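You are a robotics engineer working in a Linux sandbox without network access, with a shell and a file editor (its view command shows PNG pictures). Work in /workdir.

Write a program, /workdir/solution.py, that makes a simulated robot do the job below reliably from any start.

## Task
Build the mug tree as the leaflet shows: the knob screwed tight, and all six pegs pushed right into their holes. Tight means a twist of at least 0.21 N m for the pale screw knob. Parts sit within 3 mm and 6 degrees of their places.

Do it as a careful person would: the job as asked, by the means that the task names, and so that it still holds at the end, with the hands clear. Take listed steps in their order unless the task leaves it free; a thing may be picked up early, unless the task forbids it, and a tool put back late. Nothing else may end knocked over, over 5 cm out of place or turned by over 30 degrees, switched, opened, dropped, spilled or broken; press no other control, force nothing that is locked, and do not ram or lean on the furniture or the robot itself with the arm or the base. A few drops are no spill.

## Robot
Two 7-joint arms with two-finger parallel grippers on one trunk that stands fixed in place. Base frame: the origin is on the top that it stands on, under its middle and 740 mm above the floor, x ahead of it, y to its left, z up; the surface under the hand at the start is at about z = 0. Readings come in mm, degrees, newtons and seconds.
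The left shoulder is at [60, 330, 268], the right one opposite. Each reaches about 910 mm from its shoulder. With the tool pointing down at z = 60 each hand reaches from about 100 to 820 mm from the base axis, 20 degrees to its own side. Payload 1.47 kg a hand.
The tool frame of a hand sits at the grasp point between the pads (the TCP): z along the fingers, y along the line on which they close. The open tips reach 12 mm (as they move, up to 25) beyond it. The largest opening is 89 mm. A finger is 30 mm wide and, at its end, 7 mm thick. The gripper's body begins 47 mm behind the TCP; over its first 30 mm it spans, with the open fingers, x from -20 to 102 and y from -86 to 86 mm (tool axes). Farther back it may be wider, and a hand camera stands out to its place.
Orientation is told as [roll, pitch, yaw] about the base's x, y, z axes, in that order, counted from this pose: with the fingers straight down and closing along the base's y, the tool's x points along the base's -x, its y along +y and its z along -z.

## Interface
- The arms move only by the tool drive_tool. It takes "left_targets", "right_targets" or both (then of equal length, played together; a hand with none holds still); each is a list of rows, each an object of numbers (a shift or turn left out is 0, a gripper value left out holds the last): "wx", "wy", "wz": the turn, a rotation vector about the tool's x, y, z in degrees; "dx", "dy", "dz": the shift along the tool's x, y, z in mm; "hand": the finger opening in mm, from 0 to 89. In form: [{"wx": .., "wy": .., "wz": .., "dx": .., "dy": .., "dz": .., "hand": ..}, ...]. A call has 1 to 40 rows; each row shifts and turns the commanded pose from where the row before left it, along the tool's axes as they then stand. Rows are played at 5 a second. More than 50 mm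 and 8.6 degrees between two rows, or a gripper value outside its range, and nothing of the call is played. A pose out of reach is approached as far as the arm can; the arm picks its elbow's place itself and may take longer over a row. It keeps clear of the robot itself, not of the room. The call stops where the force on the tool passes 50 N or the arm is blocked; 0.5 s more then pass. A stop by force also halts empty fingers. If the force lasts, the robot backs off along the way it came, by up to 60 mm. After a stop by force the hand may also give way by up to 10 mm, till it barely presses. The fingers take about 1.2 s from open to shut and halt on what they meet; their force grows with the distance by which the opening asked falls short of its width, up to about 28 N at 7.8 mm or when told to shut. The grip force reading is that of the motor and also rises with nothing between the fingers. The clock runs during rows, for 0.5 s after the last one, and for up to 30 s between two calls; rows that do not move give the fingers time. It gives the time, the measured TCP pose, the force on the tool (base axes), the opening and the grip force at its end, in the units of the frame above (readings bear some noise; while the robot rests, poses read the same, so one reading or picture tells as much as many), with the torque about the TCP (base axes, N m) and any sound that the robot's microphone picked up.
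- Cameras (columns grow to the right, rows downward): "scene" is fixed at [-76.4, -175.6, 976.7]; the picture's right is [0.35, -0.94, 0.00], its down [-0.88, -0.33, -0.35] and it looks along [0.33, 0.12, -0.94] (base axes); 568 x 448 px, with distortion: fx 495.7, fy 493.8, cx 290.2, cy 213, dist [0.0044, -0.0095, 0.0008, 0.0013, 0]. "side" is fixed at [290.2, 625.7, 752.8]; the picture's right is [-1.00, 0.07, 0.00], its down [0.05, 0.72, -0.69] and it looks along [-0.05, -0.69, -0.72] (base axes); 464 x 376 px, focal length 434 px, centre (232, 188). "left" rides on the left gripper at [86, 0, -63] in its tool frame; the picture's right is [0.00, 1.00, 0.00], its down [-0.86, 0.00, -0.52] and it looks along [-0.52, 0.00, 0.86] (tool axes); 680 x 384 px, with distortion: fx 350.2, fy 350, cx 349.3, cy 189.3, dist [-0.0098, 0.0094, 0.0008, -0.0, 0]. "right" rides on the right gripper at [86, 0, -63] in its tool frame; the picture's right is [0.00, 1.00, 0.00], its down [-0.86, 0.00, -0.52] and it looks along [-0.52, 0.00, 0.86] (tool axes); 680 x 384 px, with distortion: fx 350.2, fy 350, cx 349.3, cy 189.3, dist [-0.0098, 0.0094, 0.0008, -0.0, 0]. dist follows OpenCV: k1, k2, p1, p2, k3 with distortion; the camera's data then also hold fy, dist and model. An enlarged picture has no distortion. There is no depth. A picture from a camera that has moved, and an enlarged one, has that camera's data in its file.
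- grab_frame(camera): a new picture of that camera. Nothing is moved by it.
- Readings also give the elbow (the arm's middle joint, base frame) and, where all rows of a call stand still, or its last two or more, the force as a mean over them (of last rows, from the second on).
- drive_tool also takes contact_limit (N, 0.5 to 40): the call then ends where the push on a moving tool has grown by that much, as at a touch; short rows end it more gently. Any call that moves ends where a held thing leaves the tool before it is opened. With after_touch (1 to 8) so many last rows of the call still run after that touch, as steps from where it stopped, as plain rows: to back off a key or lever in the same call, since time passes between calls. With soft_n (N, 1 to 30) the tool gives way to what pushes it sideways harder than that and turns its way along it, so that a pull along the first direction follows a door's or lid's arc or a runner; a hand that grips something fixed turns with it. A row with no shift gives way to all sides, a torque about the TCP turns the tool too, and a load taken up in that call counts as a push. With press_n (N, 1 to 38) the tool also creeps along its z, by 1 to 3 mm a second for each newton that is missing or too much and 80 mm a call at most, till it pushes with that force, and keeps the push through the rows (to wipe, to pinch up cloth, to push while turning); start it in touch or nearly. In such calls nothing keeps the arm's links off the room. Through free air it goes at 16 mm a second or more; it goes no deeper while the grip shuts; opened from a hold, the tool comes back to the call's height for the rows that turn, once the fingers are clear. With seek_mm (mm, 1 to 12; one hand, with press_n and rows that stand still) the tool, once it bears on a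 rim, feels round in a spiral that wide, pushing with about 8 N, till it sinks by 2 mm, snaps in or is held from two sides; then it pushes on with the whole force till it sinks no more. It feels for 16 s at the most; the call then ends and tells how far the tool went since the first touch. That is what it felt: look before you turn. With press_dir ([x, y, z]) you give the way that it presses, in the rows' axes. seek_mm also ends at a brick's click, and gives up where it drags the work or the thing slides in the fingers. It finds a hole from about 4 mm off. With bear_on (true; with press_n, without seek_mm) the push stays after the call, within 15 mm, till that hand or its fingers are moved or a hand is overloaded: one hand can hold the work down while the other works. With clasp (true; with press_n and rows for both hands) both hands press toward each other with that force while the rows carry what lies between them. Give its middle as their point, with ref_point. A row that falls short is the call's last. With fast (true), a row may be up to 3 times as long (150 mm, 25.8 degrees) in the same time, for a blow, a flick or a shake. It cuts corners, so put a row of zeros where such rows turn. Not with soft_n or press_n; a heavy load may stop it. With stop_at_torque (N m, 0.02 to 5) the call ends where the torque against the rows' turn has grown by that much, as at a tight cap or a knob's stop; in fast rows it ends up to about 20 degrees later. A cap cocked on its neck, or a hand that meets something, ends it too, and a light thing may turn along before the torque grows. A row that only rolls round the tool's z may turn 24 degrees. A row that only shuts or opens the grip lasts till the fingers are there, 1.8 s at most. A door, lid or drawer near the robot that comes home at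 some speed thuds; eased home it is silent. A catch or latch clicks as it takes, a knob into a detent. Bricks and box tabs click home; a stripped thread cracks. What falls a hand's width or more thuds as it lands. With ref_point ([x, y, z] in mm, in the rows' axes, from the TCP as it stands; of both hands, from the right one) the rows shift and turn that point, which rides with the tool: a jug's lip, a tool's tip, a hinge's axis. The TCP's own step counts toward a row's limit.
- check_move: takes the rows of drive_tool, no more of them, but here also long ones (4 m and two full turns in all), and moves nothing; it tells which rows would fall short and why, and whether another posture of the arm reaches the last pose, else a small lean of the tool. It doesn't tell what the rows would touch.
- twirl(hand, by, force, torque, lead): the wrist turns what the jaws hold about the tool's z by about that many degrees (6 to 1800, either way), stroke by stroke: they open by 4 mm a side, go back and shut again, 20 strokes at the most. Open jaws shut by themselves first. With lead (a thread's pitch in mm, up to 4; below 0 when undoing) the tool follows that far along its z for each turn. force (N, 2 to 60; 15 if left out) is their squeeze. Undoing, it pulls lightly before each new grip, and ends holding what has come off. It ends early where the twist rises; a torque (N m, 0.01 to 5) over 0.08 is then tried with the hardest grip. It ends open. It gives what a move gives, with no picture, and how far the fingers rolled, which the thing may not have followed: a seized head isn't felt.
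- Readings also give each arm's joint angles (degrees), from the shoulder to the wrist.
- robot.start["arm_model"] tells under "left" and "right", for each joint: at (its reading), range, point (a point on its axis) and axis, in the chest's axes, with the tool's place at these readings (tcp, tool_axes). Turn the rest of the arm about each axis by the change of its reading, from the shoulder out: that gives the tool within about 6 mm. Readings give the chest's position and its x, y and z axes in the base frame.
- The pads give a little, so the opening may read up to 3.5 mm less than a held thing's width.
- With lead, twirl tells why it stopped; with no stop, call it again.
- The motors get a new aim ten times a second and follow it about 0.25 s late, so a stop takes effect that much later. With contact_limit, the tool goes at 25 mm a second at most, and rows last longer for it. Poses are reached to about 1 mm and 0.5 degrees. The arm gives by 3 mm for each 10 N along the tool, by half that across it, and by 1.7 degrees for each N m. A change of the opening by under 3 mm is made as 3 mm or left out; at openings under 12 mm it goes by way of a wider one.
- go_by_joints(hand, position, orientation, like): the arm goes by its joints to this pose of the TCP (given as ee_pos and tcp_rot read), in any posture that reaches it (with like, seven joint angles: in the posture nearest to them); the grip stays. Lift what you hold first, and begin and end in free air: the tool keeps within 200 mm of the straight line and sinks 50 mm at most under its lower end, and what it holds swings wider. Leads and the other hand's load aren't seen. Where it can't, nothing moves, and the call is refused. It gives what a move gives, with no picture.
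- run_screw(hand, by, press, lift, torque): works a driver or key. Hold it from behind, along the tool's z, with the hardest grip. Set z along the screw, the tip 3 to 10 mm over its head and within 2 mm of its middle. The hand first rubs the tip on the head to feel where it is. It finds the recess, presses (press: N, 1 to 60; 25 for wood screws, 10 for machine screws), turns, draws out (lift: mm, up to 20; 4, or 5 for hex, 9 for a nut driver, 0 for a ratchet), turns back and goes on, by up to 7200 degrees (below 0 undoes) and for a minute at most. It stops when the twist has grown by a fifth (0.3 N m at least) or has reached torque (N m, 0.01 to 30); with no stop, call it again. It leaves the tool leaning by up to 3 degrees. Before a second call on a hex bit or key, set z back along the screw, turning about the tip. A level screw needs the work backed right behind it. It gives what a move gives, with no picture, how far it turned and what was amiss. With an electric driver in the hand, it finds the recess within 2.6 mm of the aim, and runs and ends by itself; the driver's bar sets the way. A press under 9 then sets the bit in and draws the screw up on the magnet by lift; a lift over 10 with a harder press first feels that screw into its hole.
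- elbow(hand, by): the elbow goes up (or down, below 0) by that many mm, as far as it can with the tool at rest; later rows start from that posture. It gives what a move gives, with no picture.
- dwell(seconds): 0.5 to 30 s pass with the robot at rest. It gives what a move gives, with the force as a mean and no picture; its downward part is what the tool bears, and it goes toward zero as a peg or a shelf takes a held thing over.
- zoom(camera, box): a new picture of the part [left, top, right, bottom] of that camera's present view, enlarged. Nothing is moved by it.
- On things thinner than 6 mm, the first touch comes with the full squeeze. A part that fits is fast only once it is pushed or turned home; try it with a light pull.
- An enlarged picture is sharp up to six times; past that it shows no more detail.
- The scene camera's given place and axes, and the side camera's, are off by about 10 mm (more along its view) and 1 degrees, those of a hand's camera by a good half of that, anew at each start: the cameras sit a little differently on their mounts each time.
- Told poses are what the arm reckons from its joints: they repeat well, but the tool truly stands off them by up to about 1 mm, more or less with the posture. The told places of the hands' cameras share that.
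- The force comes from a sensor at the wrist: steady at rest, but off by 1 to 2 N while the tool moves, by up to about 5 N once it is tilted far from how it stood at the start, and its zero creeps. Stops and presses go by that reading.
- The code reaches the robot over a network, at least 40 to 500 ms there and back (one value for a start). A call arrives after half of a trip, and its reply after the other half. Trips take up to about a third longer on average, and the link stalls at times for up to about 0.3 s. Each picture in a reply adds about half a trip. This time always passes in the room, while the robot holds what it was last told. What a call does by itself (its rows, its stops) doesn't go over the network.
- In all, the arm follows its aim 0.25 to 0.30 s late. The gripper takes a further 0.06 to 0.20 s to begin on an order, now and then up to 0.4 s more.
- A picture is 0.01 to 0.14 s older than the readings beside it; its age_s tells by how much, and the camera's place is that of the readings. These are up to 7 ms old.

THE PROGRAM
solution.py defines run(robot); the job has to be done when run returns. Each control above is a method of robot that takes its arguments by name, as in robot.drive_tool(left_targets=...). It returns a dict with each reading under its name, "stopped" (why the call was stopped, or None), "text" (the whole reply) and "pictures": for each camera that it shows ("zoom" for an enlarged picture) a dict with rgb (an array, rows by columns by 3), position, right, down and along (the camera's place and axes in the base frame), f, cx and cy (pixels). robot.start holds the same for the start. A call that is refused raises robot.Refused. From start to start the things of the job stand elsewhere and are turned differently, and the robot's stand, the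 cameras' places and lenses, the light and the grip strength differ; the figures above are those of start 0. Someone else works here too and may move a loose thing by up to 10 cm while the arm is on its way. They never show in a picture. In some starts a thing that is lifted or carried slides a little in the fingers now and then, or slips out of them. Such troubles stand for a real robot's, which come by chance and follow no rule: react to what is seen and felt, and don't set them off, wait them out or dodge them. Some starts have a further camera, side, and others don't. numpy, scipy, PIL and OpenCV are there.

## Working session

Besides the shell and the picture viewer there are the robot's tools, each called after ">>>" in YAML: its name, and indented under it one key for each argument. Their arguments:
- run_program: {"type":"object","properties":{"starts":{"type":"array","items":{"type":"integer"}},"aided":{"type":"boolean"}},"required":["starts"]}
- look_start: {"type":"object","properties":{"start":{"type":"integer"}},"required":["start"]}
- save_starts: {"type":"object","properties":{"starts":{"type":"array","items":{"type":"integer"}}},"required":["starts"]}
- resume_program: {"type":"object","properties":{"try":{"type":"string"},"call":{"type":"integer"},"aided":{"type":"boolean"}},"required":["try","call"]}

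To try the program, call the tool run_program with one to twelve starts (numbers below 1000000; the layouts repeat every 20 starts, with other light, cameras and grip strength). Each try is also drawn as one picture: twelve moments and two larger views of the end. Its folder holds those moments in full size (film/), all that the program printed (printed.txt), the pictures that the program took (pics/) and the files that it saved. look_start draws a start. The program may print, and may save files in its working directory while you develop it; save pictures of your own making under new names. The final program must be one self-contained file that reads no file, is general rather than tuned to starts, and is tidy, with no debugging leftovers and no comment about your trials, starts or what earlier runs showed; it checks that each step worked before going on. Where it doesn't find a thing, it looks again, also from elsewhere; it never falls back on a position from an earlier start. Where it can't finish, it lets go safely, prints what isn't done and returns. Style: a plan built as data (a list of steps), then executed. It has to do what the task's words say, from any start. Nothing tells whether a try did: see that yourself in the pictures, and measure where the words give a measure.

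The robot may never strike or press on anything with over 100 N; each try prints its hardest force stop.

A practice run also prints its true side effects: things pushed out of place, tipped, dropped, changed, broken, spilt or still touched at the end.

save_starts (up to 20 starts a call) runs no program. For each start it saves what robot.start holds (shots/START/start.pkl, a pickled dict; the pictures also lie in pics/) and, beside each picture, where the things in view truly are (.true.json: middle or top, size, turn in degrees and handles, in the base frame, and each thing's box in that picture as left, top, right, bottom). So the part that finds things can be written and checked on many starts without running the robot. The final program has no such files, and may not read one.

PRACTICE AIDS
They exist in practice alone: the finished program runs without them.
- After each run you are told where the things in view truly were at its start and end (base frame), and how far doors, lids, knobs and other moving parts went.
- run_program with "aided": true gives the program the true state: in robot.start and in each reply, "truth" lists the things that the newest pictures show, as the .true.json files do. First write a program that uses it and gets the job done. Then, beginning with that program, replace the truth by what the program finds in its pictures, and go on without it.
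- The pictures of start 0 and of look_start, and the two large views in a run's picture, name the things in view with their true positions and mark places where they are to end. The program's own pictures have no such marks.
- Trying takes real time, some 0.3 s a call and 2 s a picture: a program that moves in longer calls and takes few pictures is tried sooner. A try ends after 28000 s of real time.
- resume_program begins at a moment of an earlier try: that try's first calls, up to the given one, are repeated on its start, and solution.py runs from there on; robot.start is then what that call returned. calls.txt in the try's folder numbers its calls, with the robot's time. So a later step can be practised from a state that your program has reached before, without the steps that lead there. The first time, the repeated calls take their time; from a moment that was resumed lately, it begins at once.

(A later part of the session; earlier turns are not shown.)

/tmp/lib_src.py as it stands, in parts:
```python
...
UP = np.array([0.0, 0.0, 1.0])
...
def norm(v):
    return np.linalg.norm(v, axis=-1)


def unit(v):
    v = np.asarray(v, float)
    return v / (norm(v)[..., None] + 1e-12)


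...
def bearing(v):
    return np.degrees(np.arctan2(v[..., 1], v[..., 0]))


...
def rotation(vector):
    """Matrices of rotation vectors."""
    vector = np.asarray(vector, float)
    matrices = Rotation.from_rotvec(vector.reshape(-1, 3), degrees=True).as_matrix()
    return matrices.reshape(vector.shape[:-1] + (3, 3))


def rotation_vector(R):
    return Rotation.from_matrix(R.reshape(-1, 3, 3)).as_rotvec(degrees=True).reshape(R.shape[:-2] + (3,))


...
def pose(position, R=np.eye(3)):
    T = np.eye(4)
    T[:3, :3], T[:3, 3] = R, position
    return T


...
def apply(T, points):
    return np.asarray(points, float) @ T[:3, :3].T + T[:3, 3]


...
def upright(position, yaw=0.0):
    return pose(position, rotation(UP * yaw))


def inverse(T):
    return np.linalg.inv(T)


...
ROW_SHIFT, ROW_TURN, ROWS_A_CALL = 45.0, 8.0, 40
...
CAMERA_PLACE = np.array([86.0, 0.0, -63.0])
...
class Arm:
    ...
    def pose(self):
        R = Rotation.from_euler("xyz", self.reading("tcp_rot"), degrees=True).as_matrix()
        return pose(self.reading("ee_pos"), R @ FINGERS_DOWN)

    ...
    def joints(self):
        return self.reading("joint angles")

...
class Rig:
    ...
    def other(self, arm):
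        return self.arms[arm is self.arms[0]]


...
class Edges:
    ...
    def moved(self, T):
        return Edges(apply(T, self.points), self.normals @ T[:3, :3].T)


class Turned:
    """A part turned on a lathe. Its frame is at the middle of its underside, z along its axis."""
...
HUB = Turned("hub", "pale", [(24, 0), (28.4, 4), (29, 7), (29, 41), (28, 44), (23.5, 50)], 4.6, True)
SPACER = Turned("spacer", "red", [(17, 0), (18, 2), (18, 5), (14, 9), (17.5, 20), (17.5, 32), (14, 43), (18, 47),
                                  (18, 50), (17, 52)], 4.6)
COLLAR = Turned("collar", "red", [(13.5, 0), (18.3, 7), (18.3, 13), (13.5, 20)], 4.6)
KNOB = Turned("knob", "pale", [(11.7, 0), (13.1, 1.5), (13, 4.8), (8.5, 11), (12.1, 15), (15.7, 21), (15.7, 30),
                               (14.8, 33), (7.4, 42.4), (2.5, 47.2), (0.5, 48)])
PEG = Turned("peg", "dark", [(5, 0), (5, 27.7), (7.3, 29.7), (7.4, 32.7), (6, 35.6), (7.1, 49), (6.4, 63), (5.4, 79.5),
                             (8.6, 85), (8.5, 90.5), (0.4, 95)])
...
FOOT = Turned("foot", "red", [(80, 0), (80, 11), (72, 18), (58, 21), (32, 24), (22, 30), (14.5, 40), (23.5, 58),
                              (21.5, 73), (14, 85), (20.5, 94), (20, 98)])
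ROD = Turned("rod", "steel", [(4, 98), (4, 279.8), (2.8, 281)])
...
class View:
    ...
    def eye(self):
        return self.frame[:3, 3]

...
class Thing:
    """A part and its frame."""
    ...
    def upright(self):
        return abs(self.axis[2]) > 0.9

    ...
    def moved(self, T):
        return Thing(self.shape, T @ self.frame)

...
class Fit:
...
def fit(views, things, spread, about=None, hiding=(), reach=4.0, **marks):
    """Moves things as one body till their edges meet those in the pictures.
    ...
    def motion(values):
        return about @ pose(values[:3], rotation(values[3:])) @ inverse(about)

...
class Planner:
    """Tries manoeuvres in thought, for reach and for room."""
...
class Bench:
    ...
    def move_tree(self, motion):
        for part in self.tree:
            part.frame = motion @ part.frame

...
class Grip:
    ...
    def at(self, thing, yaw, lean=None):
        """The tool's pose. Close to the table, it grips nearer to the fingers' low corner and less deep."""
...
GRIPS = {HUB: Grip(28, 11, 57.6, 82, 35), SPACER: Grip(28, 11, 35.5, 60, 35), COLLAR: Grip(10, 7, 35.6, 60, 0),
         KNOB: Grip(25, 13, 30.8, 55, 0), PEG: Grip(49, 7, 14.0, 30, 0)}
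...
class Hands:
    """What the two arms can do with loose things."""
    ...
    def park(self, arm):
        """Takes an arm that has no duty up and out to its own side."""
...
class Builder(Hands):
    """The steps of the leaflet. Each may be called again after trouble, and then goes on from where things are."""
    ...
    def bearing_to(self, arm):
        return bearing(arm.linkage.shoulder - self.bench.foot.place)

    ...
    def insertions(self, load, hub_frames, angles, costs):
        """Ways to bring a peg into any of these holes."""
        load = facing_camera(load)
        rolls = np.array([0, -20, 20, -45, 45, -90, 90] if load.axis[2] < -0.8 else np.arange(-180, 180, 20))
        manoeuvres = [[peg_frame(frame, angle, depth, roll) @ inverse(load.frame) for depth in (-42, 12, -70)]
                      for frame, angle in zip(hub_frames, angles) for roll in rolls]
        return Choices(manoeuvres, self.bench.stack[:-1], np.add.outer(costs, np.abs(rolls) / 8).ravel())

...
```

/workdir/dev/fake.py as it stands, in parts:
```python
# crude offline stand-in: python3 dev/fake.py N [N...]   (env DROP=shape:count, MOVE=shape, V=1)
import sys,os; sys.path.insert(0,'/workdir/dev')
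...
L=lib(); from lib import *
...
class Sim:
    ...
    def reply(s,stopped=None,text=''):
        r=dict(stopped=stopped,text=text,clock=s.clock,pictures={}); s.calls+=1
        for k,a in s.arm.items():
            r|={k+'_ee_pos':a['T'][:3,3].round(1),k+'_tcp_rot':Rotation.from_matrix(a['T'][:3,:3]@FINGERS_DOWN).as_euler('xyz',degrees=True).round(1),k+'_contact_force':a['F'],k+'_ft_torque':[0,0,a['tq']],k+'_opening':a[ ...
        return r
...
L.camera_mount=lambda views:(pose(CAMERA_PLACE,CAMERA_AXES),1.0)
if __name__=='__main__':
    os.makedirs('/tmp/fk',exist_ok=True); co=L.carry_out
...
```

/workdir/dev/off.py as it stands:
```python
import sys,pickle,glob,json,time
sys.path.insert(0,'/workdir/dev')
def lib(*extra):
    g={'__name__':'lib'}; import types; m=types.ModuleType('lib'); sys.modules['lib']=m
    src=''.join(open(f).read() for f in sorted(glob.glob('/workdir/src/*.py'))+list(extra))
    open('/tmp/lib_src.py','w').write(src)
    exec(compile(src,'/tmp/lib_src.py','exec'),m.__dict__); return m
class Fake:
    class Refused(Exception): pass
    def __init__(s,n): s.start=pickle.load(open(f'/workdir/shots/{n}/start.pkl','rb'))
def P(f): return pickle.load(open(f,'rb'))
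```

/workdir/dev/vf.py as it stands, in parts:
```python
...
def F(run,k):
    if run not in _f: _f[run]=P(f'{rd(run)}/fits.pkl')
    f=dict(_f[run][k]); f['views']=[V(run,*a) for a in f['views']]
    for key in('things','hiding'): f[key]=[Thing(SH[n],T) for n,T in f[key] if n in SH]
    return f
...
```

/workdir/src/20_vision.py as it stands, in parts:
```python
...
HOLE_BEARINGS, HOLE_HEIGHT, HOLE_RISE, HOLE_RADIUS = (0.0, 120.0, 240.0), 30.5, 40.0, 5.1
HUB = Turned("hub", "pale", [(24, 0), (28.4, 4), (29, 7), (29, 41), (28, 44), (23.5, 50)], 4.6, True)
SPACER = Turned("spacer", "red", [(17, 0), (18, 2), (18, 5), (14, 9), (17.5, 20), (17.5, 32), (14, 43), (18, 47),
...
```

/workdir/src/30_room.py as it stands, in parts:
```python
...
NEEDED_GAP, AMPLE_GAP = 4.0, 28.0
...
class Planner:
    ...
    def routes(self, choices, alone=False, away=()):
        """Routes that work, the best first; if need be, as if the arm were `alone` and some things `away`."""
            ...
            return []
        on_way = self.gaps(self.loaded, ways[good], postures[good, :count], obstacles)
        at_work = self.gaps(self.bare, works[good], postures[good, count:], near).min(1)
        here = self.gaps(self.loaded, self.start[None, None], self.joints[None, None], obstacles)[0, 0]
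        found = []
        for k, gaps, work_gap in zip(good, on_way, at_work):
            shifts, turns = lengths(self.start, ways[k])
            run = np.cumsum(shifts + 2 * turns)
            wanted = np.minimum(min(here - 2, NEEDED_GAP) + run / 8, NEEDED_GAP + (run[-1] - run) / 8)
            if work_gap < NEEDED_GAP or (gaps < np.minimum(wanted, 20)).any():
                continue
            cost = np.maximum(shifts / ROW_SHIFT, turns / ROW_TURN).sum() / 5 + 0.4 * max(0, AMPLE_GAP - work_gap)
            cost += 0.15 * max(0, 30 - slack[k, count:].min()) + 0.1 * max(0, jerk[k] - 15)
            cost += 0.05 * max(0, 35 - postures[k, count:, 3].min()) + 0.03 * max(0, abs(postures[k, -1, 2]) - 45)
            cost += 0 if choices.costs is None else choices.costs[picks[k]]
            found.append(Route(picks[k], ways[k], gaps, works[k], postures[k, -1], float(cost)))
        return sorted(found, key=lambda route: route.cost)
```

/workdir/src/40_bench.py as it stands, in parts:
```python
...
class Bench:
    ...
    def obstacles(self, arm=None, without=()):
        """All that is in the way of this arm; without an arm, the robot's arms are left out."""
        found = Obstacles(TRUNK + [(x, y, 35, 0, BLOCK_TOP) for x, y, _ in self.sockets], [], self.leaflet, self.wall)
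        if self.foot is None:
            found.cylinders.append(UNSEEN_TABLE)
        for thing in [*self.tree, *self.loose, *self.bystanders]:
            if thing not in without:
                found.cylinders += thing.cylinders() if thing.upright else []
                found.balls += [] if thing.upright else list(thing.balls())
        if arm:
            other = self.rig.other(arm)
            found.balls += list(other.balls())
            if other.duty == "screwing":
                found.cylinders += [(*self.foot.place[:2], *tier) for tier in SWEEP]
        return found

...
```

View /workdir/dev/m.png

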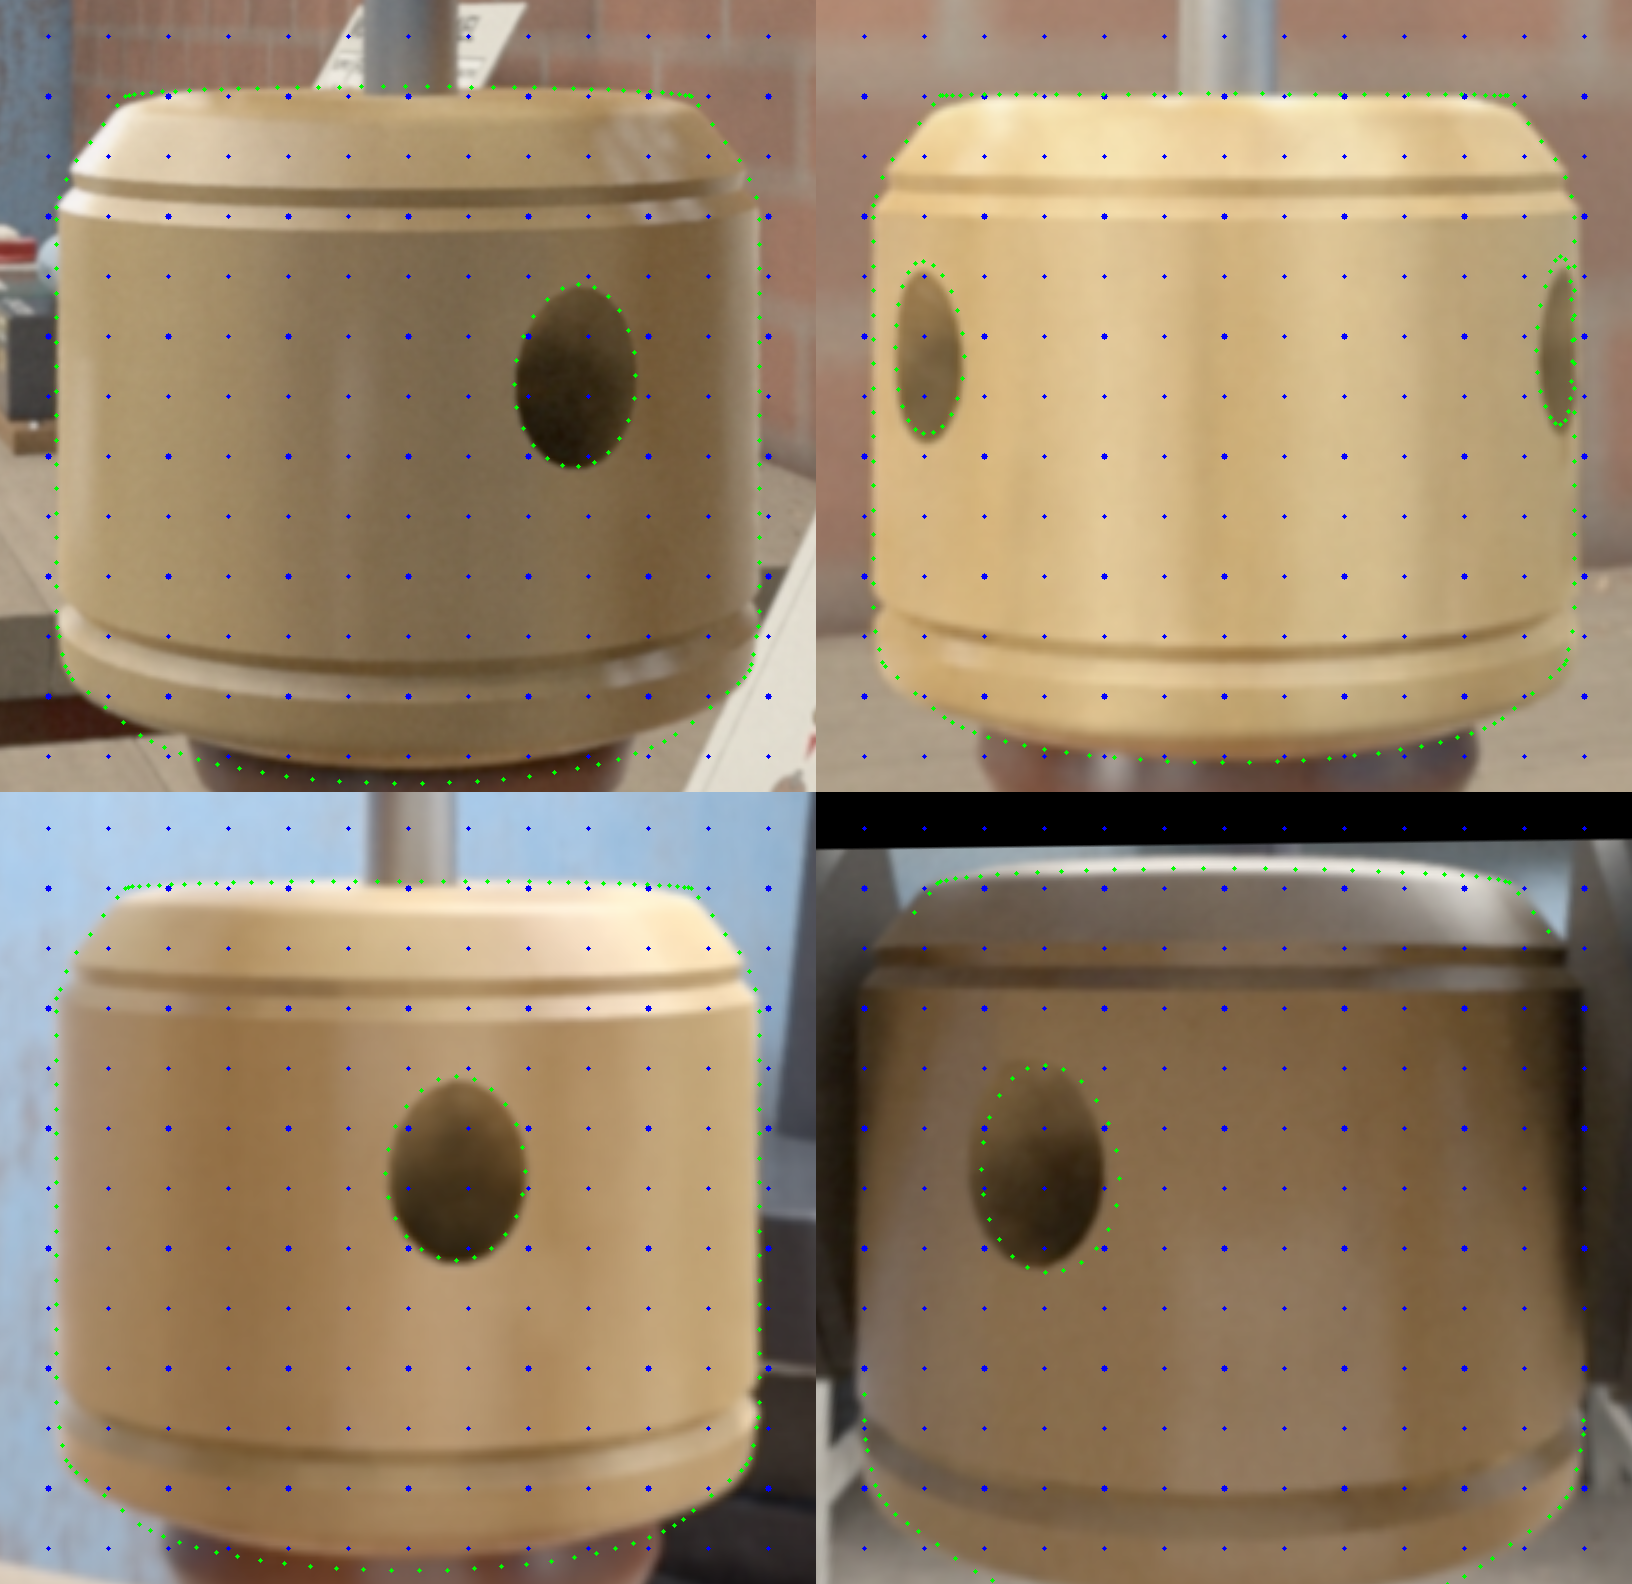

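```bash
cd /workdir; cat > /tmp/r3.py <<'E'
import sys; sys.path.insert(0,'/workdir/dev')
from vf import *
for prof in ([(19.5,0),(24,1),(28.2,3),(29,5.5),(29,40.7),(27.8,44),(24.3,49),(20,50)],[(19,0),(24.3,1),(27.7,3.2),(29,6),(29,40.7),(27.8,44),(24,49),(19,50)],[(21.7,0),(28.2,2.8),(28.9,4.9),(29,40.7),(27.8,44.4),(24.3,49),(20.9,50)]):
  H=Turned('hub','pale',prof,4.6,True); print(prof)
  for run,a,b,c in (('015_start1',1,2,3),('015_start2',1,2,3),('015_start2',14,15,16),('015_start5',1,2,3)):
    fa,fb,fc=F(run,a),F(run,b),F(run,c); out=[]
    T=fa['things'][0].frame
    r=fit(fa['views'],[Thing(H,T)],fa['spread'],None,fa['hiding'],9,holes=False); T=r.motion@T; tr=min(fa['views'][0].truth,key=lambda t:norm(np.array(t['centre'][:2])-T[:2,3]))['centre']
    way=unit((T[:3,3]-fa['views'][0].eye)*[1,1,0]); out+=['hover err %.1f ag %.2f'%((T[:3,3]-tr)@way,r.agreement)]
    T0=T; r=fit(fb['views'],[Thing(H,T)],fb['spread'],None,fb['hiding'],4,holes=False); T=r.motion@T; out+=['close d %.1f ag %.2f'%((T-T0)[:3,3]@way,r.agreement)]
    Tl=fc['things'][0].frame@inverse(fb['motion']@fb['things'][0].frame)@T
    for sp in((1.5,.3,1.5,.4,1.5,.4),(1.5,.3,1.5,.4,5,.4),(1.5,.3,1.5,0,0,0)):
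        r=fit(fc['views'],[Thing(H,Tl)],sp,pose(apply(Tl,UP*28)),(),3,holes=False); m=apply(Tl,UP*28)
        out+=[f'| d{(apply(r.motion,m)-m)@Tl[:3,:3]@rotation(UP*bearing(CAMERA_PLACE@Tl[:3,:3]))} r{rotation_vector(r.motion[:3,:3])[1]:.1f} ag{r.agreement:.2f}']
    print(*out)
E
python3 /tmp/r3.py
```

```text
[(19.5, 0), (24, 1), (28.2, 3), (29, 5.5), (29, 40.7), (27.8, 44), (24.3, 49), (20, 50)]
hover err 1.2 ag 0.98 close d 1.6 ag 0.81 | d[1.66 0.21 0.63] r1.2 ag0.98 | d[1.61 0.21 0.59] r1.3 ag0.99 | d[2.04 0.25 1.03] r0.0 ag0.95
hover err 0.5 ag 0.95 close d 0.5 ag 0.96 | d[-0.    0.22 -0.12] r0.7 ag1.00 | d[-0.31  0.23 -0.33] r1.2 ag1.00 | d[0.42 0.21 0.19] r0.0 ag1.00
hover err 0.1 ag 0.86 close d 0.7 ag 0.97 | d[ 0.47 -0.16  0.01] r0.2 ag1.00 | d[ 0.39 -0.16 -0.05] r0.4 ag1.00 | d[ 0.67 -0.16  0.15] r0.0 ag1.00
hover err 0.4 ag 1.00 close d 1.1 ag 0.94 | d[ 0.38 -0.06  0.01] r0.6 ag1.00 | d[ 0.4  -0.05 -0.01] r0.8 ag0.99 | d[ 0.36 -0.05  0.11] r0.0 ag1.00
[(19, 0), (24.3, 1), (27.7, 3.2), (29, 6), (29, 40.7), (27.8, 44), (24, 49), (19, 50)]
hover err 0.7 ag 0.96 close d 1.4 ag 0.81 | d[1.55 0.13 0.46] r3.2 ag0.95 | d[1.63 0.11 0.36] r4.1 ag0.91 | d[1.26 0.12 0.75] r0.0 ag0.97
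hover err -0.2 ag 0.88 close d 0.7 ag 0.93 | d[1.02 0.13 0.11] r2.7 ag0.93 | d[-0.3   0.18 -0.75] r4.2 ag0.97 | d[-0.33  0.09  0.19] r0.0 ag0.82
hover err -0.6 ag 0.95 close d 1.1 ag 0.97 | d[ 0.02 -0.03 -0.54] r2.7 ag0.98 | d[-0.99 -0.15 -1.47] r5.0 ag0.93 | d[1.24 0.08 0.37] r0.0 ag0.91
hover err -0.3 ag 1.00 close d 1.4 ag 0.95 | d[ 1.25 -0.02 -0.02] r3.2 ag0.95 | d[ 1.31 -0.02 -0.1 ] r3.7 ag0.91 | d[0.28 0.09 0.32] r0.0 ag0.90
[(21.7, 0), (28.2, 2.8), (28.9, 4.9), (29, 40.7), (27.8, 44.4), (24.3, 49), (20.9, 50)]
hover err 1.3 ag 0.99 close d 1.6 ag 0.76 | d[1.32 0.22 0.65] r1.1 ag0.98 | d[1.38 0.23 0.63] r1.2 ag0.98 | d[1.47 0.31 0.93] r0.0 ag1.00
hover err 0.6 ag 0.96 close d 0.6 ag 0.96 | d[0.36 0.3  0.17] r0.2 ag1.00 | d[0.28 0.31 0.11] r0.3 ag1.00 | d[0.53 0.26 0.29] r0.0 ag1.00
hover err 0.5 ag 0.84 close d 0.3 ag 0.94 | d[ 0.71 -0.16  0.39] r0.0 ag1.00 | d[ 0.68 -0.17  0.37] r0.0 ag1.00 | d[ 0.77 -0.18  0.42] r0.0 ag1.00
hover err 0.6 ag 0.97 close d 0.8 ag 0.94 | d[ 0.15 -0.09  0.05] r0.7 ag1.00 | d[ 0.17 -0.08  0.03] r0.8 ag1.00 | d[ 0.12 -0.1   0.14] r0.0 ag1.00
```

```bash
cd /workdir; python3 - <<'E'
p='src/20_vision.py'; s=open(p).read()
s=s.replace('''HUB = Turned("hub", "pale", [(24, 0), (28.4, 4), (29, 7), (29, 41), (28, 44), (23.5, 50)], 4.6, True)''','''HUB = Turned("hub", "pale", [(21.7, 0), (28.2, 2.8), (28.9, 4.9), (29, 40.7), (27.8, 44.4), (24.3, 49), (20.9, 50)],
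             4.6, True)''')
open(p,'w').write(s)
p='dev/fake.py'; s=open(p).read()
s=s.replace("if __name__=='__main__':","""if os.environ.get('WHY'):
    from why import why
    _go=L.Hands.go
    def go(h,arm,choices,opening=None):
        try: return _go(h,arm,choices,opening)
        except L.Trouble as t:
            if 'no way' in str(t):
                print(t,arm.aim[:3,3],arm.joints,'other',h.rig.other(arm).aim[:3,3],h.rig.other(arm).duty,h.rig.other(arm).joints); why(L,L.Planner(arm,h.bench,opening,arm.load),choices); sys.exit()
            raise
    L.Hands.go=go
if __name__=='__main__':""")
open(p,'w').write(s)
E
for n in 3 7; do WHY=1 python3 dev/fake.py $n | cut -c1-250 > /tmp/w$n.txt & done; wait; cat /tmp/w3.txt /tmp/w7.txt; grep -v PIC runs/015_start3/log.txt | tail -12 | cut -c1-420
```

```text
== layout 3 
the left arm finds no way [320. 430. 410.] [ 29.3 -43.8 -27.6 117.2 -19.2 102.4 -85.7] other [ 320. -430.  410.] parked [   1.8  -37.1  -13.6  118.1   -8.2   98.1 -100.4]
0 [ 172. -193.  113.] [j4 way-19@21 end45 work29] J7@24 [j3 way-8@22 end45 work29] J7@24 [j4 way17@30 end45 work29] J7@24 [j7 way17@31 end45 work29] J7@24
== layout 7 
the right arm finds no way [ 320. -430.  410.] [ -5.1 -36.4  -9.6 118.3  -5.7  97.6 -58.6] other [320. 430. 410.] parked [ -5.5 -36.3  -9.3 118.2  -5.6  97.6  76.1]
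0 [333. 281. 370.] J4@25 J7@22 J4@25 J7@22 J4@25 J7@22 J4@24 J7@22
1 [333. 281. 370.] J4@25 J7@23 J4@25 J7@23 J4@25 J7@23 J4@24 J7@23
2 [333. 281. 370.] J4@25 J7@24 J4@25 J7@24 J4@25 J7@24 J4@24 J7@23
3 [333. 281. 370.] J7@25 J4@25 J7@25 J4@25 J7@25 J4@25 J7@23 J7@24
4 [333. 281. 370.] J7@25 J7@25 J7@25 J7@25 J7@25 J7@25 J4@23 J7@24
5 [333. 281. 370.] J4@25 J7@25 J4@25 J7@25 J4@25 J7@25 J4@23 J7@24
6 [333. 281. 370.] J4@25 J7@23 J4@25 J7@23 J4@25 J7@23 J4@23 J7@23
7 [333. 281. 370.] J4@25 J7@21 J4@25 J7@21 J4@25 J7@21 J4@23 J7@21
8 [333. 281. 370.] J4@25 J7@20 J4@25 J7@20 J4@25 J7@20 J4@23 J7@20
9 [333. 281. 370.] J4@25 J7@18 J4@25 J7@18 J4@25 J7@18 J4@23 J7@18
10 [333. 281. 370.] J4@25 J7@17 J4@25 J7@17 J4@25 J7@17 J4@23 J7@17
11 [333. 281. 370.] J4@25 J7@17 J4@25 J7@17 J4@25 J7@17 J4@23 J7@17
12 [333. 281. 370.] J4@25 J7@16 J4@25 J7@16 J4@25 J7@16 J4@23 J7@16
13 [333. 281. 370.] J4@25 J4@25 J4@25 J4@23
14 [333. 281. 370.] J4@25 J4@25 J4@25 J4@23
15 [333. 281. 370.] J4@25 J4@25 J4@25 J4@25 J4@25 J4@25 J4@23 J4@23
16 [333. 281. 370.] J4@25 J4@25 J4@25 J4@23
17 [333. 281. 370.] J4@25 J4@25 J4@25 J4@23
18 [333. 281. 370.] J4@25 J7@18 J4@25 J7@18 J4@25 J7@18 J4@24 J7@18
19 [333. 281. 370.] J4@25 J7@19 J4@25 J7@19 J4@25 J7@19 J4@24 J7@19
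20 [333. 281. 370.] J4@25 J7@19 J4@25 J7@19 J4@25 J7@19 J4@24 J7@19
21 [333. 281. 370.] J4@25 J7@20 J4@25 J7@20 J4@25 J7@20 J4@24 J7@20
22 [333. 281. 370.] J4@25 J7@20 J4@25 J7@20 J4@25 J7@20 J4@24 J7@20
23 [333. 281. 370.] J4@25 J7@21 J4@25 J7@21 J4@25 J7@21 J4@24 J7@21
  27.2 MOUNT [-2.8 -0.1 15.8] [ 0.3  0.4 -0.2] 0.64
  27.2    fit#0 place_foot>find_foot>settle v[1, 2, 3, 4, 5, 6] ['foot'] d[-2.2 -3.1  0. ] r[ 0.  0.  0.] -> [313.8  -0.1   0. ] yaw0.0 ag0.80 n306
  27.2 STOCK foot [313.8  -0.1] [('peg', 324, -198, 56, 0), ('peg', 324, -246, 56, 0), ('peg', 325, -294, 56, 0), ('peg', 372, -197, 56, 0), ('peg', 372, -294, 56, 0), ('knob', 502, -40, 24, 0), ('hub', 294, 300, 25, -44), ('spacer', 224, 215, 26, 0), ('collar', 171, 83, 10, 0), ('peg', 373, -246, 56, 0), ('hub', 229, -209, 25, 30), ('mallet', 598, -540, 122, 0)] leaflet (array([ 445.,  280.]), np.float64(-1.0)) wall
  27.2 ===== lower hub onto the rod
  35.5 r go>park>travel n4  p[ 319.9 -430.2  410.6] F[-0.2  0.2 -0.3] tw0.00 o88.8 J[   3  -37  -14  118   -9   98 -100]  
  35.5 !!!!! Trouble the left arm finds no way
  35.5 !!!!! Trouble the left arm finds no way
  35.5 !!!!! Trouble the left arm finds no way
  35.5 !!!!! Trouble the left arm finds no way
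  35.5 !!!!! Trouble the left arm finds no way
  35.5 !!!!! Trouble the left arm finds no way
  35.5 ===== hands clear
```

```bash
cd /workdir; python3 - <<'E'
import re
cur=None;D={}
for l in open('dev/summ.txt'):
    if l.startswith('=='): cur=int(l.split()[1]); D[cur]={}
    else:
        m=re.match(r'\s+(.*?) \[(.*?)\] \[.*?\] (\S+) (\d+)',l); n=m[1].split()[-1]; c=[int(float(x)) for x in m[2].split(',')][:2]
        if n!='peg': D[cur].setdefault(n,[]).append((*c,)+((int(float(m[3])),) if n in('leaflet','block') or int(m[4]) else ()))
for k,d in D.items(): print(k,*[f"{n}{d.get(n)}".replace(' ','') for n in('foot','block','leaflet','mallet','knob')])
E
```

```text
0 foot[(268,-29)] block[(208,-229,-103)] leaflet[(531,143,-91)] mallet[(545,-590)] knob[(414,-169,-115)]
1 foot[(354,-30)] block[(395,-301,-127)] leaflet[(659,162,-82)] malletNone knob[(402,-168)]
2 foot[(176,29)] block[(357,-225,-79)] leaflet[(540,342,-74)] mallet[(645,-490)] knob[(454,-6)]
3 foot[(314,-1)] block[(349,-246,-89)] leaflet[(541,279,-91)] mallet[(595,-540)] knob[(504,-40)]
4 foot[(228,128)] block[(223,-66,-57)] leafletNone malletNone knob[(364,-32,96)]
5 foot[(291,52)] block[(344,-201,-116)] leaflet[(638,365,-83)] mallet[(645,-490)] knob[(451,30,142)]
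6 foot[(363,-111)] blockNone leaflet[(629,169,-78)] malletNone knob[(380,-307,97)]
7 foot[(334,281)] blockNone leaflet[(599,540,-85)] mallet[(595,-240)] knob[(423,158)]
8 foot[(383,57)] block[(329,-184,-126)] leaflet[(629,404,-86)] malletNone knob[(459,-79,177)]
9 foot[(205,-25)] block[(231,-250,-81)] leaflet[(618,318,-72)] mallet[(595,-540)] knob[(429,-113,-90)]
10 foot[(355,28)] block[(432,-199,-79)] leaflet[(669,300,-78)] mallet[(645,-490)] knob[(529,19,-64)]
11 foot[(194,76)] block[(232,-219,-119)] leaflet[(498,240,-87)] mallet[(545,-490)] knob[(259,-96)]
12 foot[(201,0)] block[(362,-316,-86)] leaflet[(649,123,-81)] malletNone knob[(359,-91)]
13 foot[(300,174)] block[(192,-84,-113)] leaflet[(782,112,-123)] malletNone knob[(405,-8)]
14 foot[(162,155)] blockNone leaflet[(686,100,-138)] malletNone knob[(340,-133,-4)]
15 foot[(357,8)] block[(262,-175,-91)] leaflet[(642,235,-83)] malletNone knob[(543,-69)]
16 foot[(363,91)] block[(250,-176,-57)] leaflet[(648,377,-86)] mallet[(645,-490)] knob[(443,-64)]
17 foot[(284,-99)] block[(393,-327,-85)] leaflet[(624,137,-72)] mallet[(645,-590)] knob[(444,-148,23)]
18 foot[(281,105)] block[(297,-113,-93)] leaflet[(555,305,-84)] mallet[(595,-440)] knob[(467,32)]
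19 foot[(232,-38)] block[(292,-240,-74)] leaflet[(645,201,-82)] mallet[(645,-590)] knob[(402,-222)]
```

```bash
cd /workdir; python3 - <<'E'
p='src/30_room.py'; s=open(p).read()
old=s[s.index("            wanted = np.minimum(min(here - 2"):s.index("            cost += 0.15 * max(0, 30")]
new='''            wanted = np.minimum(min(here - 2, NEEDED_GAP) + run / 8, NEEDED_GAP + (run[-1] - run) / 8).clip(None, 20)
            if work_gap < NEEDED_GAP or (gaps < np.minimum(wanted, (wanted + NEEDED_GAP) / 2)).any():
                continue
            cost = np.maximum(shifts / ROW_SHIFT, turns / ROW_TURN).sum() / 5
            cost += 0.4 * max(0, AMPLE_GAP - work_gap) + 2 * max(0, (wanted - gaps).max())
'''
s=s.replace(old,new); open(p,'w').write(s)
E
cat > /tmp/map.py <<'E'
import sys; sys.path.insert(0,'/workdir/dev'); sys.argv=['x']
from fake import *
s=Sim(1); b=L.Builder(s); B=b.bench; B.leaflet=B.wall=None; B.foot=Thing(FOOT,upright([300,0,0])); B.rod=Thing(ROD,B.foot.frame)
B.stack=[Thing(sh,upright([300,0,z],y)) for sh,z,y in((HUB,98,0),(SPACER,148,0),(HUB,200,60),(COLLAR,250,0),(KNOB,270,0))]
Lh,Rh=b.rig.arms
for a in (Lh,Rh): b.park(a)
home={a:(a.aim.copy(),a.joints.copy()) for a in (Lh,Rh)}
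def put(a,T,j,o,duty):
    s.arm[a.side].update(T=T,j=j,o=o); b.rig.readings.update(s.reply()); a.aim=T; a.duty=duty
class Got(Exception): pass
def plan(f,*a):
    def go(arm,ch,opening=None): raise Got(Planner(arm,B,opening,arm.load).routes(ch))
    b.go=go
    try: f(*a)
    except Got as g: return g.args[0]
model=Thing(PEG,np.eye(4)); load=model.moved(inverse(GRIPS[PEG].at(model,0)))
for x in range(460,120,-60):
  row=[]
  for y in range(240,-130,-60):
    B.move_tree(pose([x,y,0]-B.foot.place)); out=[]
    for a in (Lh,Rh): put(a,*home[a],88,'parked')
    r=plan(b.reach_for_knob,Lh,'screwing')
    if not r: row.append('-'.center(20)); continue
    put(Lh,r[0].work[-1],r[0].joints,55,'screwing'); r2=plan(b.press_foot,Rh); out.append(f'{r2[0].cost:.0f}{"abc"[r2[0].choice//24]}' if r2 else '-')
    put(Lh,r[0].work[-1],r[0].joints,31,'holding')
    for h in B.hubs:
        az=b.bearing_to(Rh)+np.arange(-75,76,25); ch=b.insertions(load,[upright(h.place,z) for z in az],0*az,0*az); r3=Planner(Rh,B,14,load).routes(ch)
        out.append(f'{r3[0].cost:.0f}@{(r3[0].choice//7-3)*25}' if r3 else '-')
    row.append(' '.join(out).center(20))
  print(x,'|'.join(row),flush=True)
E
python3 /tmp/map.py
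```

```text
460    6a 3@-25 3@-25   |   5a 3@-50 3@-50   |   5a 3@-50 3@-50   |   7c 3@-50 3@-50   |   7c 2@-50 2@-50   |   7c 2@-50 4@-25   |   7c 4@75 4@-25    
400    6a 3@-25 3@-50   |   5a 3@-50 3@-50   |   6a 3@-50 3@-50   |   7c 3@-50 3@-50   |   7c 2@-50 4@75    |    7c 4@75 4@75    |    7c 4@75 4@75    
340    6a 4@-50 3@-50   |   6a 3@-50 3@-50   |   7c 4@75 3@-50    |    7c 4@75 4@75    |    7c 4@75 4@75    |    7c 4@75 4@75    |    7c 4@75 4@75    
280     6a 4@75 3@75    |    6a 3@75 3@75    |    7c 4@75 4@75    |    7c 4@75 4@75    |    7c 4@75 4@75    |    7c 4@75 4@75    |    7c 4@75 4@75    
220     6a 3@75 3@75    |    7a 3@75 3@75    |    8c 3@75 3@75    |    7c 3@75 3@75    |    7c 4@75 4@75    |    7c 4@75 4@75    |    7c 4@75 4@75    
160     6a 3@75 3@75    |    8a 3@75 3@75    |    8c 3@75 3@75    |    7c 3@75 3@75    |    7c 3@75 3@75    |    7c 3@75 3@75    |    7c 4@75 3@75    
```

```bash
cd /workdir; grep -hE "thread>move n[0-9]+ \{" runs/015_start2/log.txt runs/015_start5/log.txt | cut -c1-150 | sed "s/stack>thread>move//; s/{'contact_limit': 5}//; s/J\[.*\]//; s/stopped in//" | cut -c1-100 | awk '{k=$5 $6; print}' | head -70; grep -A12 "fit#64" runs/015_start5/log.txt | cut -c1-200
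```

```text
  84.4 l  n21  p[ 180.1   31.6  133.1] F[-0.1  2.4 -0.1] tw-0.02 o57.6  STOP stoppe
 129.5 l  n16  p[ 173.4   23.2  186. ] F[-1.1 -0.3  2.3] tw0.01 o35.2  STOP stopped
 175.9 r  n11  p[ 179.8   24.6  313.9] F[ 0.3 -0.1 -0.7] tw0.01 o57.6  STOP stopped
 178.0 r  n10  p[ 179.6   24.4  303.8] F[ 0.2  0.3 -0.8] tw0.02 o57.6  STOP stopped
 179.6 r  n9  p[ 179.6   24.5  301.1] F[ 0.2 -0.1 -1. ] tw-0.00 o57.6  STOP stopped
 181.2 r  n9  p[ 179.7   24.5  299.1] F[ 0.  -0.2 -0.9] tw-0.00 o57.6  STOP stopped
 195.6 r  n11  p[ 178.2   25.6  316.3] F[ 0.2 -0.2  0.2] tw0.01 o57.6  STOP stopped
 197.1 r  n10  p[ 178.4   25.7  316.3] F[ 0.2 -0.2  0.4] tw0.00 o57.6  STOP stopped
 198.8 r  n10  p[ 178.5   25.7  316.3] F[ 0.2 -0.2  0.4] tw0.01 o57.6  STOP stopped
 200.3 r  n10  p[ 178.5   25.5  316.3] F[ 0.1 -0.4  0.4] tw0.01 o57.6  STOP stopped
 213.9 r  n11  p[ 180.7   23.8  313.7] F[ 0.5  0.  -0.3] tw0.00 o57.6  STOP stopped
 215.5 r  n10  p[ 180.7   24.3  313.6] F[ 0.2 -0.1 -0.6] tw0.01 o57.6  STOP stopped
 217.2 r  n10  p[ 180.5   24.1  306.8] F[ 0.7 -1.2  0. ] tw-0.00 o57.6  STOP stoppe
 219.0 r  n10  p[ 180.5   24.3  306.7] F[ 0.3 -1.4 -0.3] tw-0.01 o57.6  STOP stoppe
 233.3 r  n11  p[ 180.2   24.5  307.4] F[ 0.4  0.   0.4] tw0.02 o57.6  STOP stopped
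 234.9 r  n10  p[ 180.2   24.5  307.2] F[ 0.6  0.3  0. ] tw0.03 o57.6  STOP stopped
 236.4 r  n10  p[ 180.2   24.5  307.1] F[ 0.5  0.1  0.4] tw0.04 o57.6  STOP stopped
 238.1 r  n10  p[ 179.9   24.8  306.6] F[ 0.5  0.9 -1.1] tw0.04 o57.6  STOP stopped
 252.1 r  n11  p[ 177.8   25.3  314.4] F[ 0.7 -0.5 -0.3] tw0.00 o57.6  STOP stopped
 253.7 r  n10  p[ 178.1   25.   314.3] F[ 0.2 -0.1 -0.7] tw-0.00 o57.6  STOP stoppe
 255.2 r  n10  p[ 178.1   24.9  313.4] F[ 0.5 -0.2 -0.3] tw0.00 o57.6  STOP stopped
 256.7 r  n10  p[ 178.1   25.3  313.5] F[ 0.3  0.  -0.6] tw0.01 o57.6  STOP stopped
 270.4 r  n11  p[ 177.2   25.7  313.8] F[ 0.4 -0.3 -0.1] tw0.01 o57.6  STOP stopped
 272.0 r  n10  p[ 176.4   26.   313.8] F[ 0.1  0.  -0.5] tw0.00 o57.6  STOP stopped
 273.9 r  n10  p[ 176.9   25.5  305.1] F[ 0.2  0.3  0.1] tw0.02 o57.6  STOP stopped
 275.4 r  n9  p[ 176.9   25.6  304.8] F[ 0.2  0.3  0. ] tw0.03 o57.6  STOP stopped 
  70.6 r  n21  p[ 283.4   54.8  303.7] F[ 1.2 -0.6 -0.8] tw-0.01 o57.7  STOP stoppe
  72.2 r  n19  p[ 283.3   55.6  302.1] F[ 1.6 -1.4 -0.8] tw0.00 o57.7  STOP stopped
  73.6 r  n19  p[ 283.8   55.3  301.7] F[ 1.6 -1.1 -1.3] tw-0.00 o57.7  STOP stoppe
  75.1 r  n19  p[ 283.4   55.5  299.8] F[ 1.8 -1.1 -0.7] tw-0.00 o57.7  STOP stoppe
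  88.2 r  n21  p[ 283.9   55.2  314.1] F[-0.3 -0.2  0. ] tw0.01 o57.7  STOP stopped
  89.9 r  n20  p[ 283.9   53.8  302.4] F[ 0.1  0.3 -3.4] tw-0.02 o57.7  STOP stoppe
  91.3 r  n19  p[ 284.7   54.8  301.8] F[ 0.5 -0.3 -1.6] tw0.00 o57.7  STOP stopped
  92.8 r  n19  p[ 284.7   54.7  301.6] F[ 0.7 -0.8 -0.8] tw0.01 o57.7  STOP stopped
 105.9 r  n21  p[ 284.9   54.7  303.8] F[-1.2 -0.7 -3.6] tw0.03 o57.7  STOP stopped
 107.4 r  n19  p[ 284.8   54.2  303.7] F[-0.1 -0.3 -0.6] tw-0.00 o57.7  STOP stoppe
 108.8 r  n19  p[ 284.8   54.2  303.5] F[ 0.  -0.2 -0.6] tw0.00 o57.7  STOP stopped
 110.3 r  n19  p[ 284.8   54.2  303.5] F[-0.1  0.  -0.1] tw-0.00 o57.7  STOP stoppe
 123.8 r  n21  p[ 284.9   54.3  303.1] F[ 0.1  0.2 -1.8] tw-0.00 o57.7  STOP stoppe
 125.2 r  n19  p[ 285.    54.3  302.9] F[ 0.  -0.1 -1. ] tw0.00 o57.7  STOP stopped
 126.7 r  n19  p[ 284.9   54.1  302.6] F[-0.1 -0.6 -0.7] tw0.00 o57.7  STOP stopped
 128.1 r  n19  p[ 284.8   54.   301.4] F[ 0.1 -0.4 -1.3] tw0.00 o57.7  STOP stopped
 140.9 r  n21  p[ 284.8   53.9  312.6] F[ 0.1 -0.7 -1. ] tw-0.00 o57.7  STOP stoppe
 142.3 r  n20  p[ 285.3   54.1  313.3] F[-0.4 -1.2 -1. ] tw0.01 o57.7  STOP stopped
 144.1 r  n20  p[ 285.3   53.7  300.2] F[-0.1  0.2 -4.3] tw-0.01 o57.7  STOP stoppe
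 145.6 r  n19  p[ 285.7   53.7  300.7] F[ 0.6 -0.3 -1.2] tw-0.00 o57.7  STOP stoppe
 159.1 r  n21  p[ 286.    53.6  295.7] F[-0.4 -0.6 -1.1] tw-0.00 o57.7  STOP stoppe
 167.0 r  n19  p[ 286.6   53.5  132.2] F[-0.3 -0.6 -0.1] tw-0.01 o57.7  STOP stoppe
 206.7 r  n16  p[ 289.9   54.8  185.6] F[-0.6 -0.7  0.4] tw-0.03 o35.3  STOP stoppe
 247.4 l  n11  p[ 291.7   45.   314.3] F[-0.4 -0.1 -0.9] tw-0.03 o58.0  STOP stoppe
 249.2 l  n10  p[ 291.6   44.3  304. ] F[-0.1 -0.1 -2.6] tw0.00 o58.0  STOP stopped
 250.6 l  n9  p[ 291.5   44.7  304.5] F[-0.4  0.  -1. ] tw-0.04 o58.0  STOP stopped
 252.1 l  n9  p[ 291.    45.3  301.9] F[-1.4  1.2 -1.6] tw-0.06 o58.0  STOP stopped
 265.1 l  n11  p[ 290.8   44.4  313.6] F[-0.8  1.5 -0.6] tw-0.05 o58.0  STOP stoppe
 266.5 l  n10  p[ 290.8   44.4  313.7] F[-0.4  0.6 -1.8] tw-0.03 o58.0  STOP stoppe
 268.4 l  n10  p[ 291.    44.4  302. ] F[-0.7  2.  -2. ] tw-0.05 o58.0  STOP stoppe
 270.1 l  n9  p[ 290.8   44.7  292.4] F[-0.5  2.  -1.4] tw-0.05 o58.0  STOP stopped
 283.2 l  n11  p[ 291.3   43.7  314.1] F[-0.5  0.4 -0.9] tw-0.05 o58.0  STOP stoppe
 284.6 l  n10  p[ 291.1   43.9  313.6] F[-0.6  0.6 -1.4] tw-0.04 o58.0  STOP stoppe
 286.4 l  n10  p[ 290.7   44.5  301.8] F[-1.3  1.4 -1.9] tw-0.05 o58.0  STOP stoppe
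 288.0 l  n9  p[ 290.8   44.3  297.5] F[-1.   2.  -1.6] tw-0.06 o58.0  STOP stopped
 304.1 l  n11  p[ 290.4   44.7  234.8] F[-0.3  0.4 -0.1] tw-0.03 o58.0  STOP stoppe
 381.7 r  n6  p[ 293.1   49.2  276.1] F[-0.9  0.6  1.1] tw-0.01 o36.1  STOP stopped
 459.3 l start_knob>thread>move n1  p[ 292.    50.8  311.9] F[ 1.2 -0.2  4.1] tw-0.03 o30.8   
 453.1    fit#64 start_knob>thread>measure_tree v[53, 54] ['rod', 'collar'] d[-0.7  0.9  0.9] r[ 0.  0.  0.] -> [ 291.7   50.7    0.9] yaw0.0 ag0.96 n231
 455.5 l thread>steer>move n3  p[ 292.7   51.1  337.2] F[ 0.8  0.2  0. ] tw0.00 o30.8 J[ 53 -23  -2 121   0  81 136]  
 456.7 l thread>steer>move n1  p[ 291.3   50.8  326.8] F[ 0.8  0.1 -0.2] tw0.00 o30.8 J[ 53 -23  -2 123   0  79 136]  
 457.9 l thread>steer>move n1  p[ 291.7   50.8  319.3] F[ 0.6  0.2  0.3] tw-0.01 o30.8 J[ 52 -23  -2 125  -1  78 136]  
 459.3 l start_knob>thread>move n1 {'contact_limit': 5} p[ 292.    50.8  311.9] F[ 1.2 -0.2  4.1] tw-0.03 o30.8 J[ 52 -23  -2 126  -1  77 136]  
 467.8 l start_knob n38  p[ 292.3   50.6  310.6] F[ 3.4  2.   5.4] tw0.02 o30.8 J[ 111  -36  -45  125  -26   83 -136]  
 469.4 l start_knob>move n3  p[ 291.1   50.8  311.1] F[ 1.3 -0.4 -4.7] tw0.01 o30.8 J[ 111  -37  -45  125  -26   83 -136]  
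 470.9 l start_knob>rest n3  p[ 291.2   50.7  311. ] F[ 1.1 -0.1 -6.1] tw0.00 o30.8 J[ 111  -36  -45  125  -26   83 -136]  
 472.2 l start_knob>move n2  p[ 291.3   50.3  310.9] F[ 2.7  0.6  1.1] tw-0.01 o30.8 J[ 111  -36  -45  124  -26   83 -136]  
 473.7 l start_knob>rest n3  p[ 291.2   50.4  310.9] F[ 3.2  0.7  2.2] tw-0.01 o30.8 J[ 111  -36  -45  125  -26   83 -136]  
 475.5 l start_knob>release>set_fingers n1  p[ 291.1   50.5  309.9] F[ 0.7  0.   0.2] tw-0.01 o55.2 J[ 111  -36  -45  125  -26   83 -136]  
 475.5 ===== knob tight
 475.5 PIC 55 left tighten_knob>over_knob>look [('foot',293,50,141,-100,0),('hub',293,50,225,160,0),('hub',293,50,123,-140,0),('spacer',293,50,174,-132,0),('collar',293,50,260,161,0),('knob',293,50,30
```

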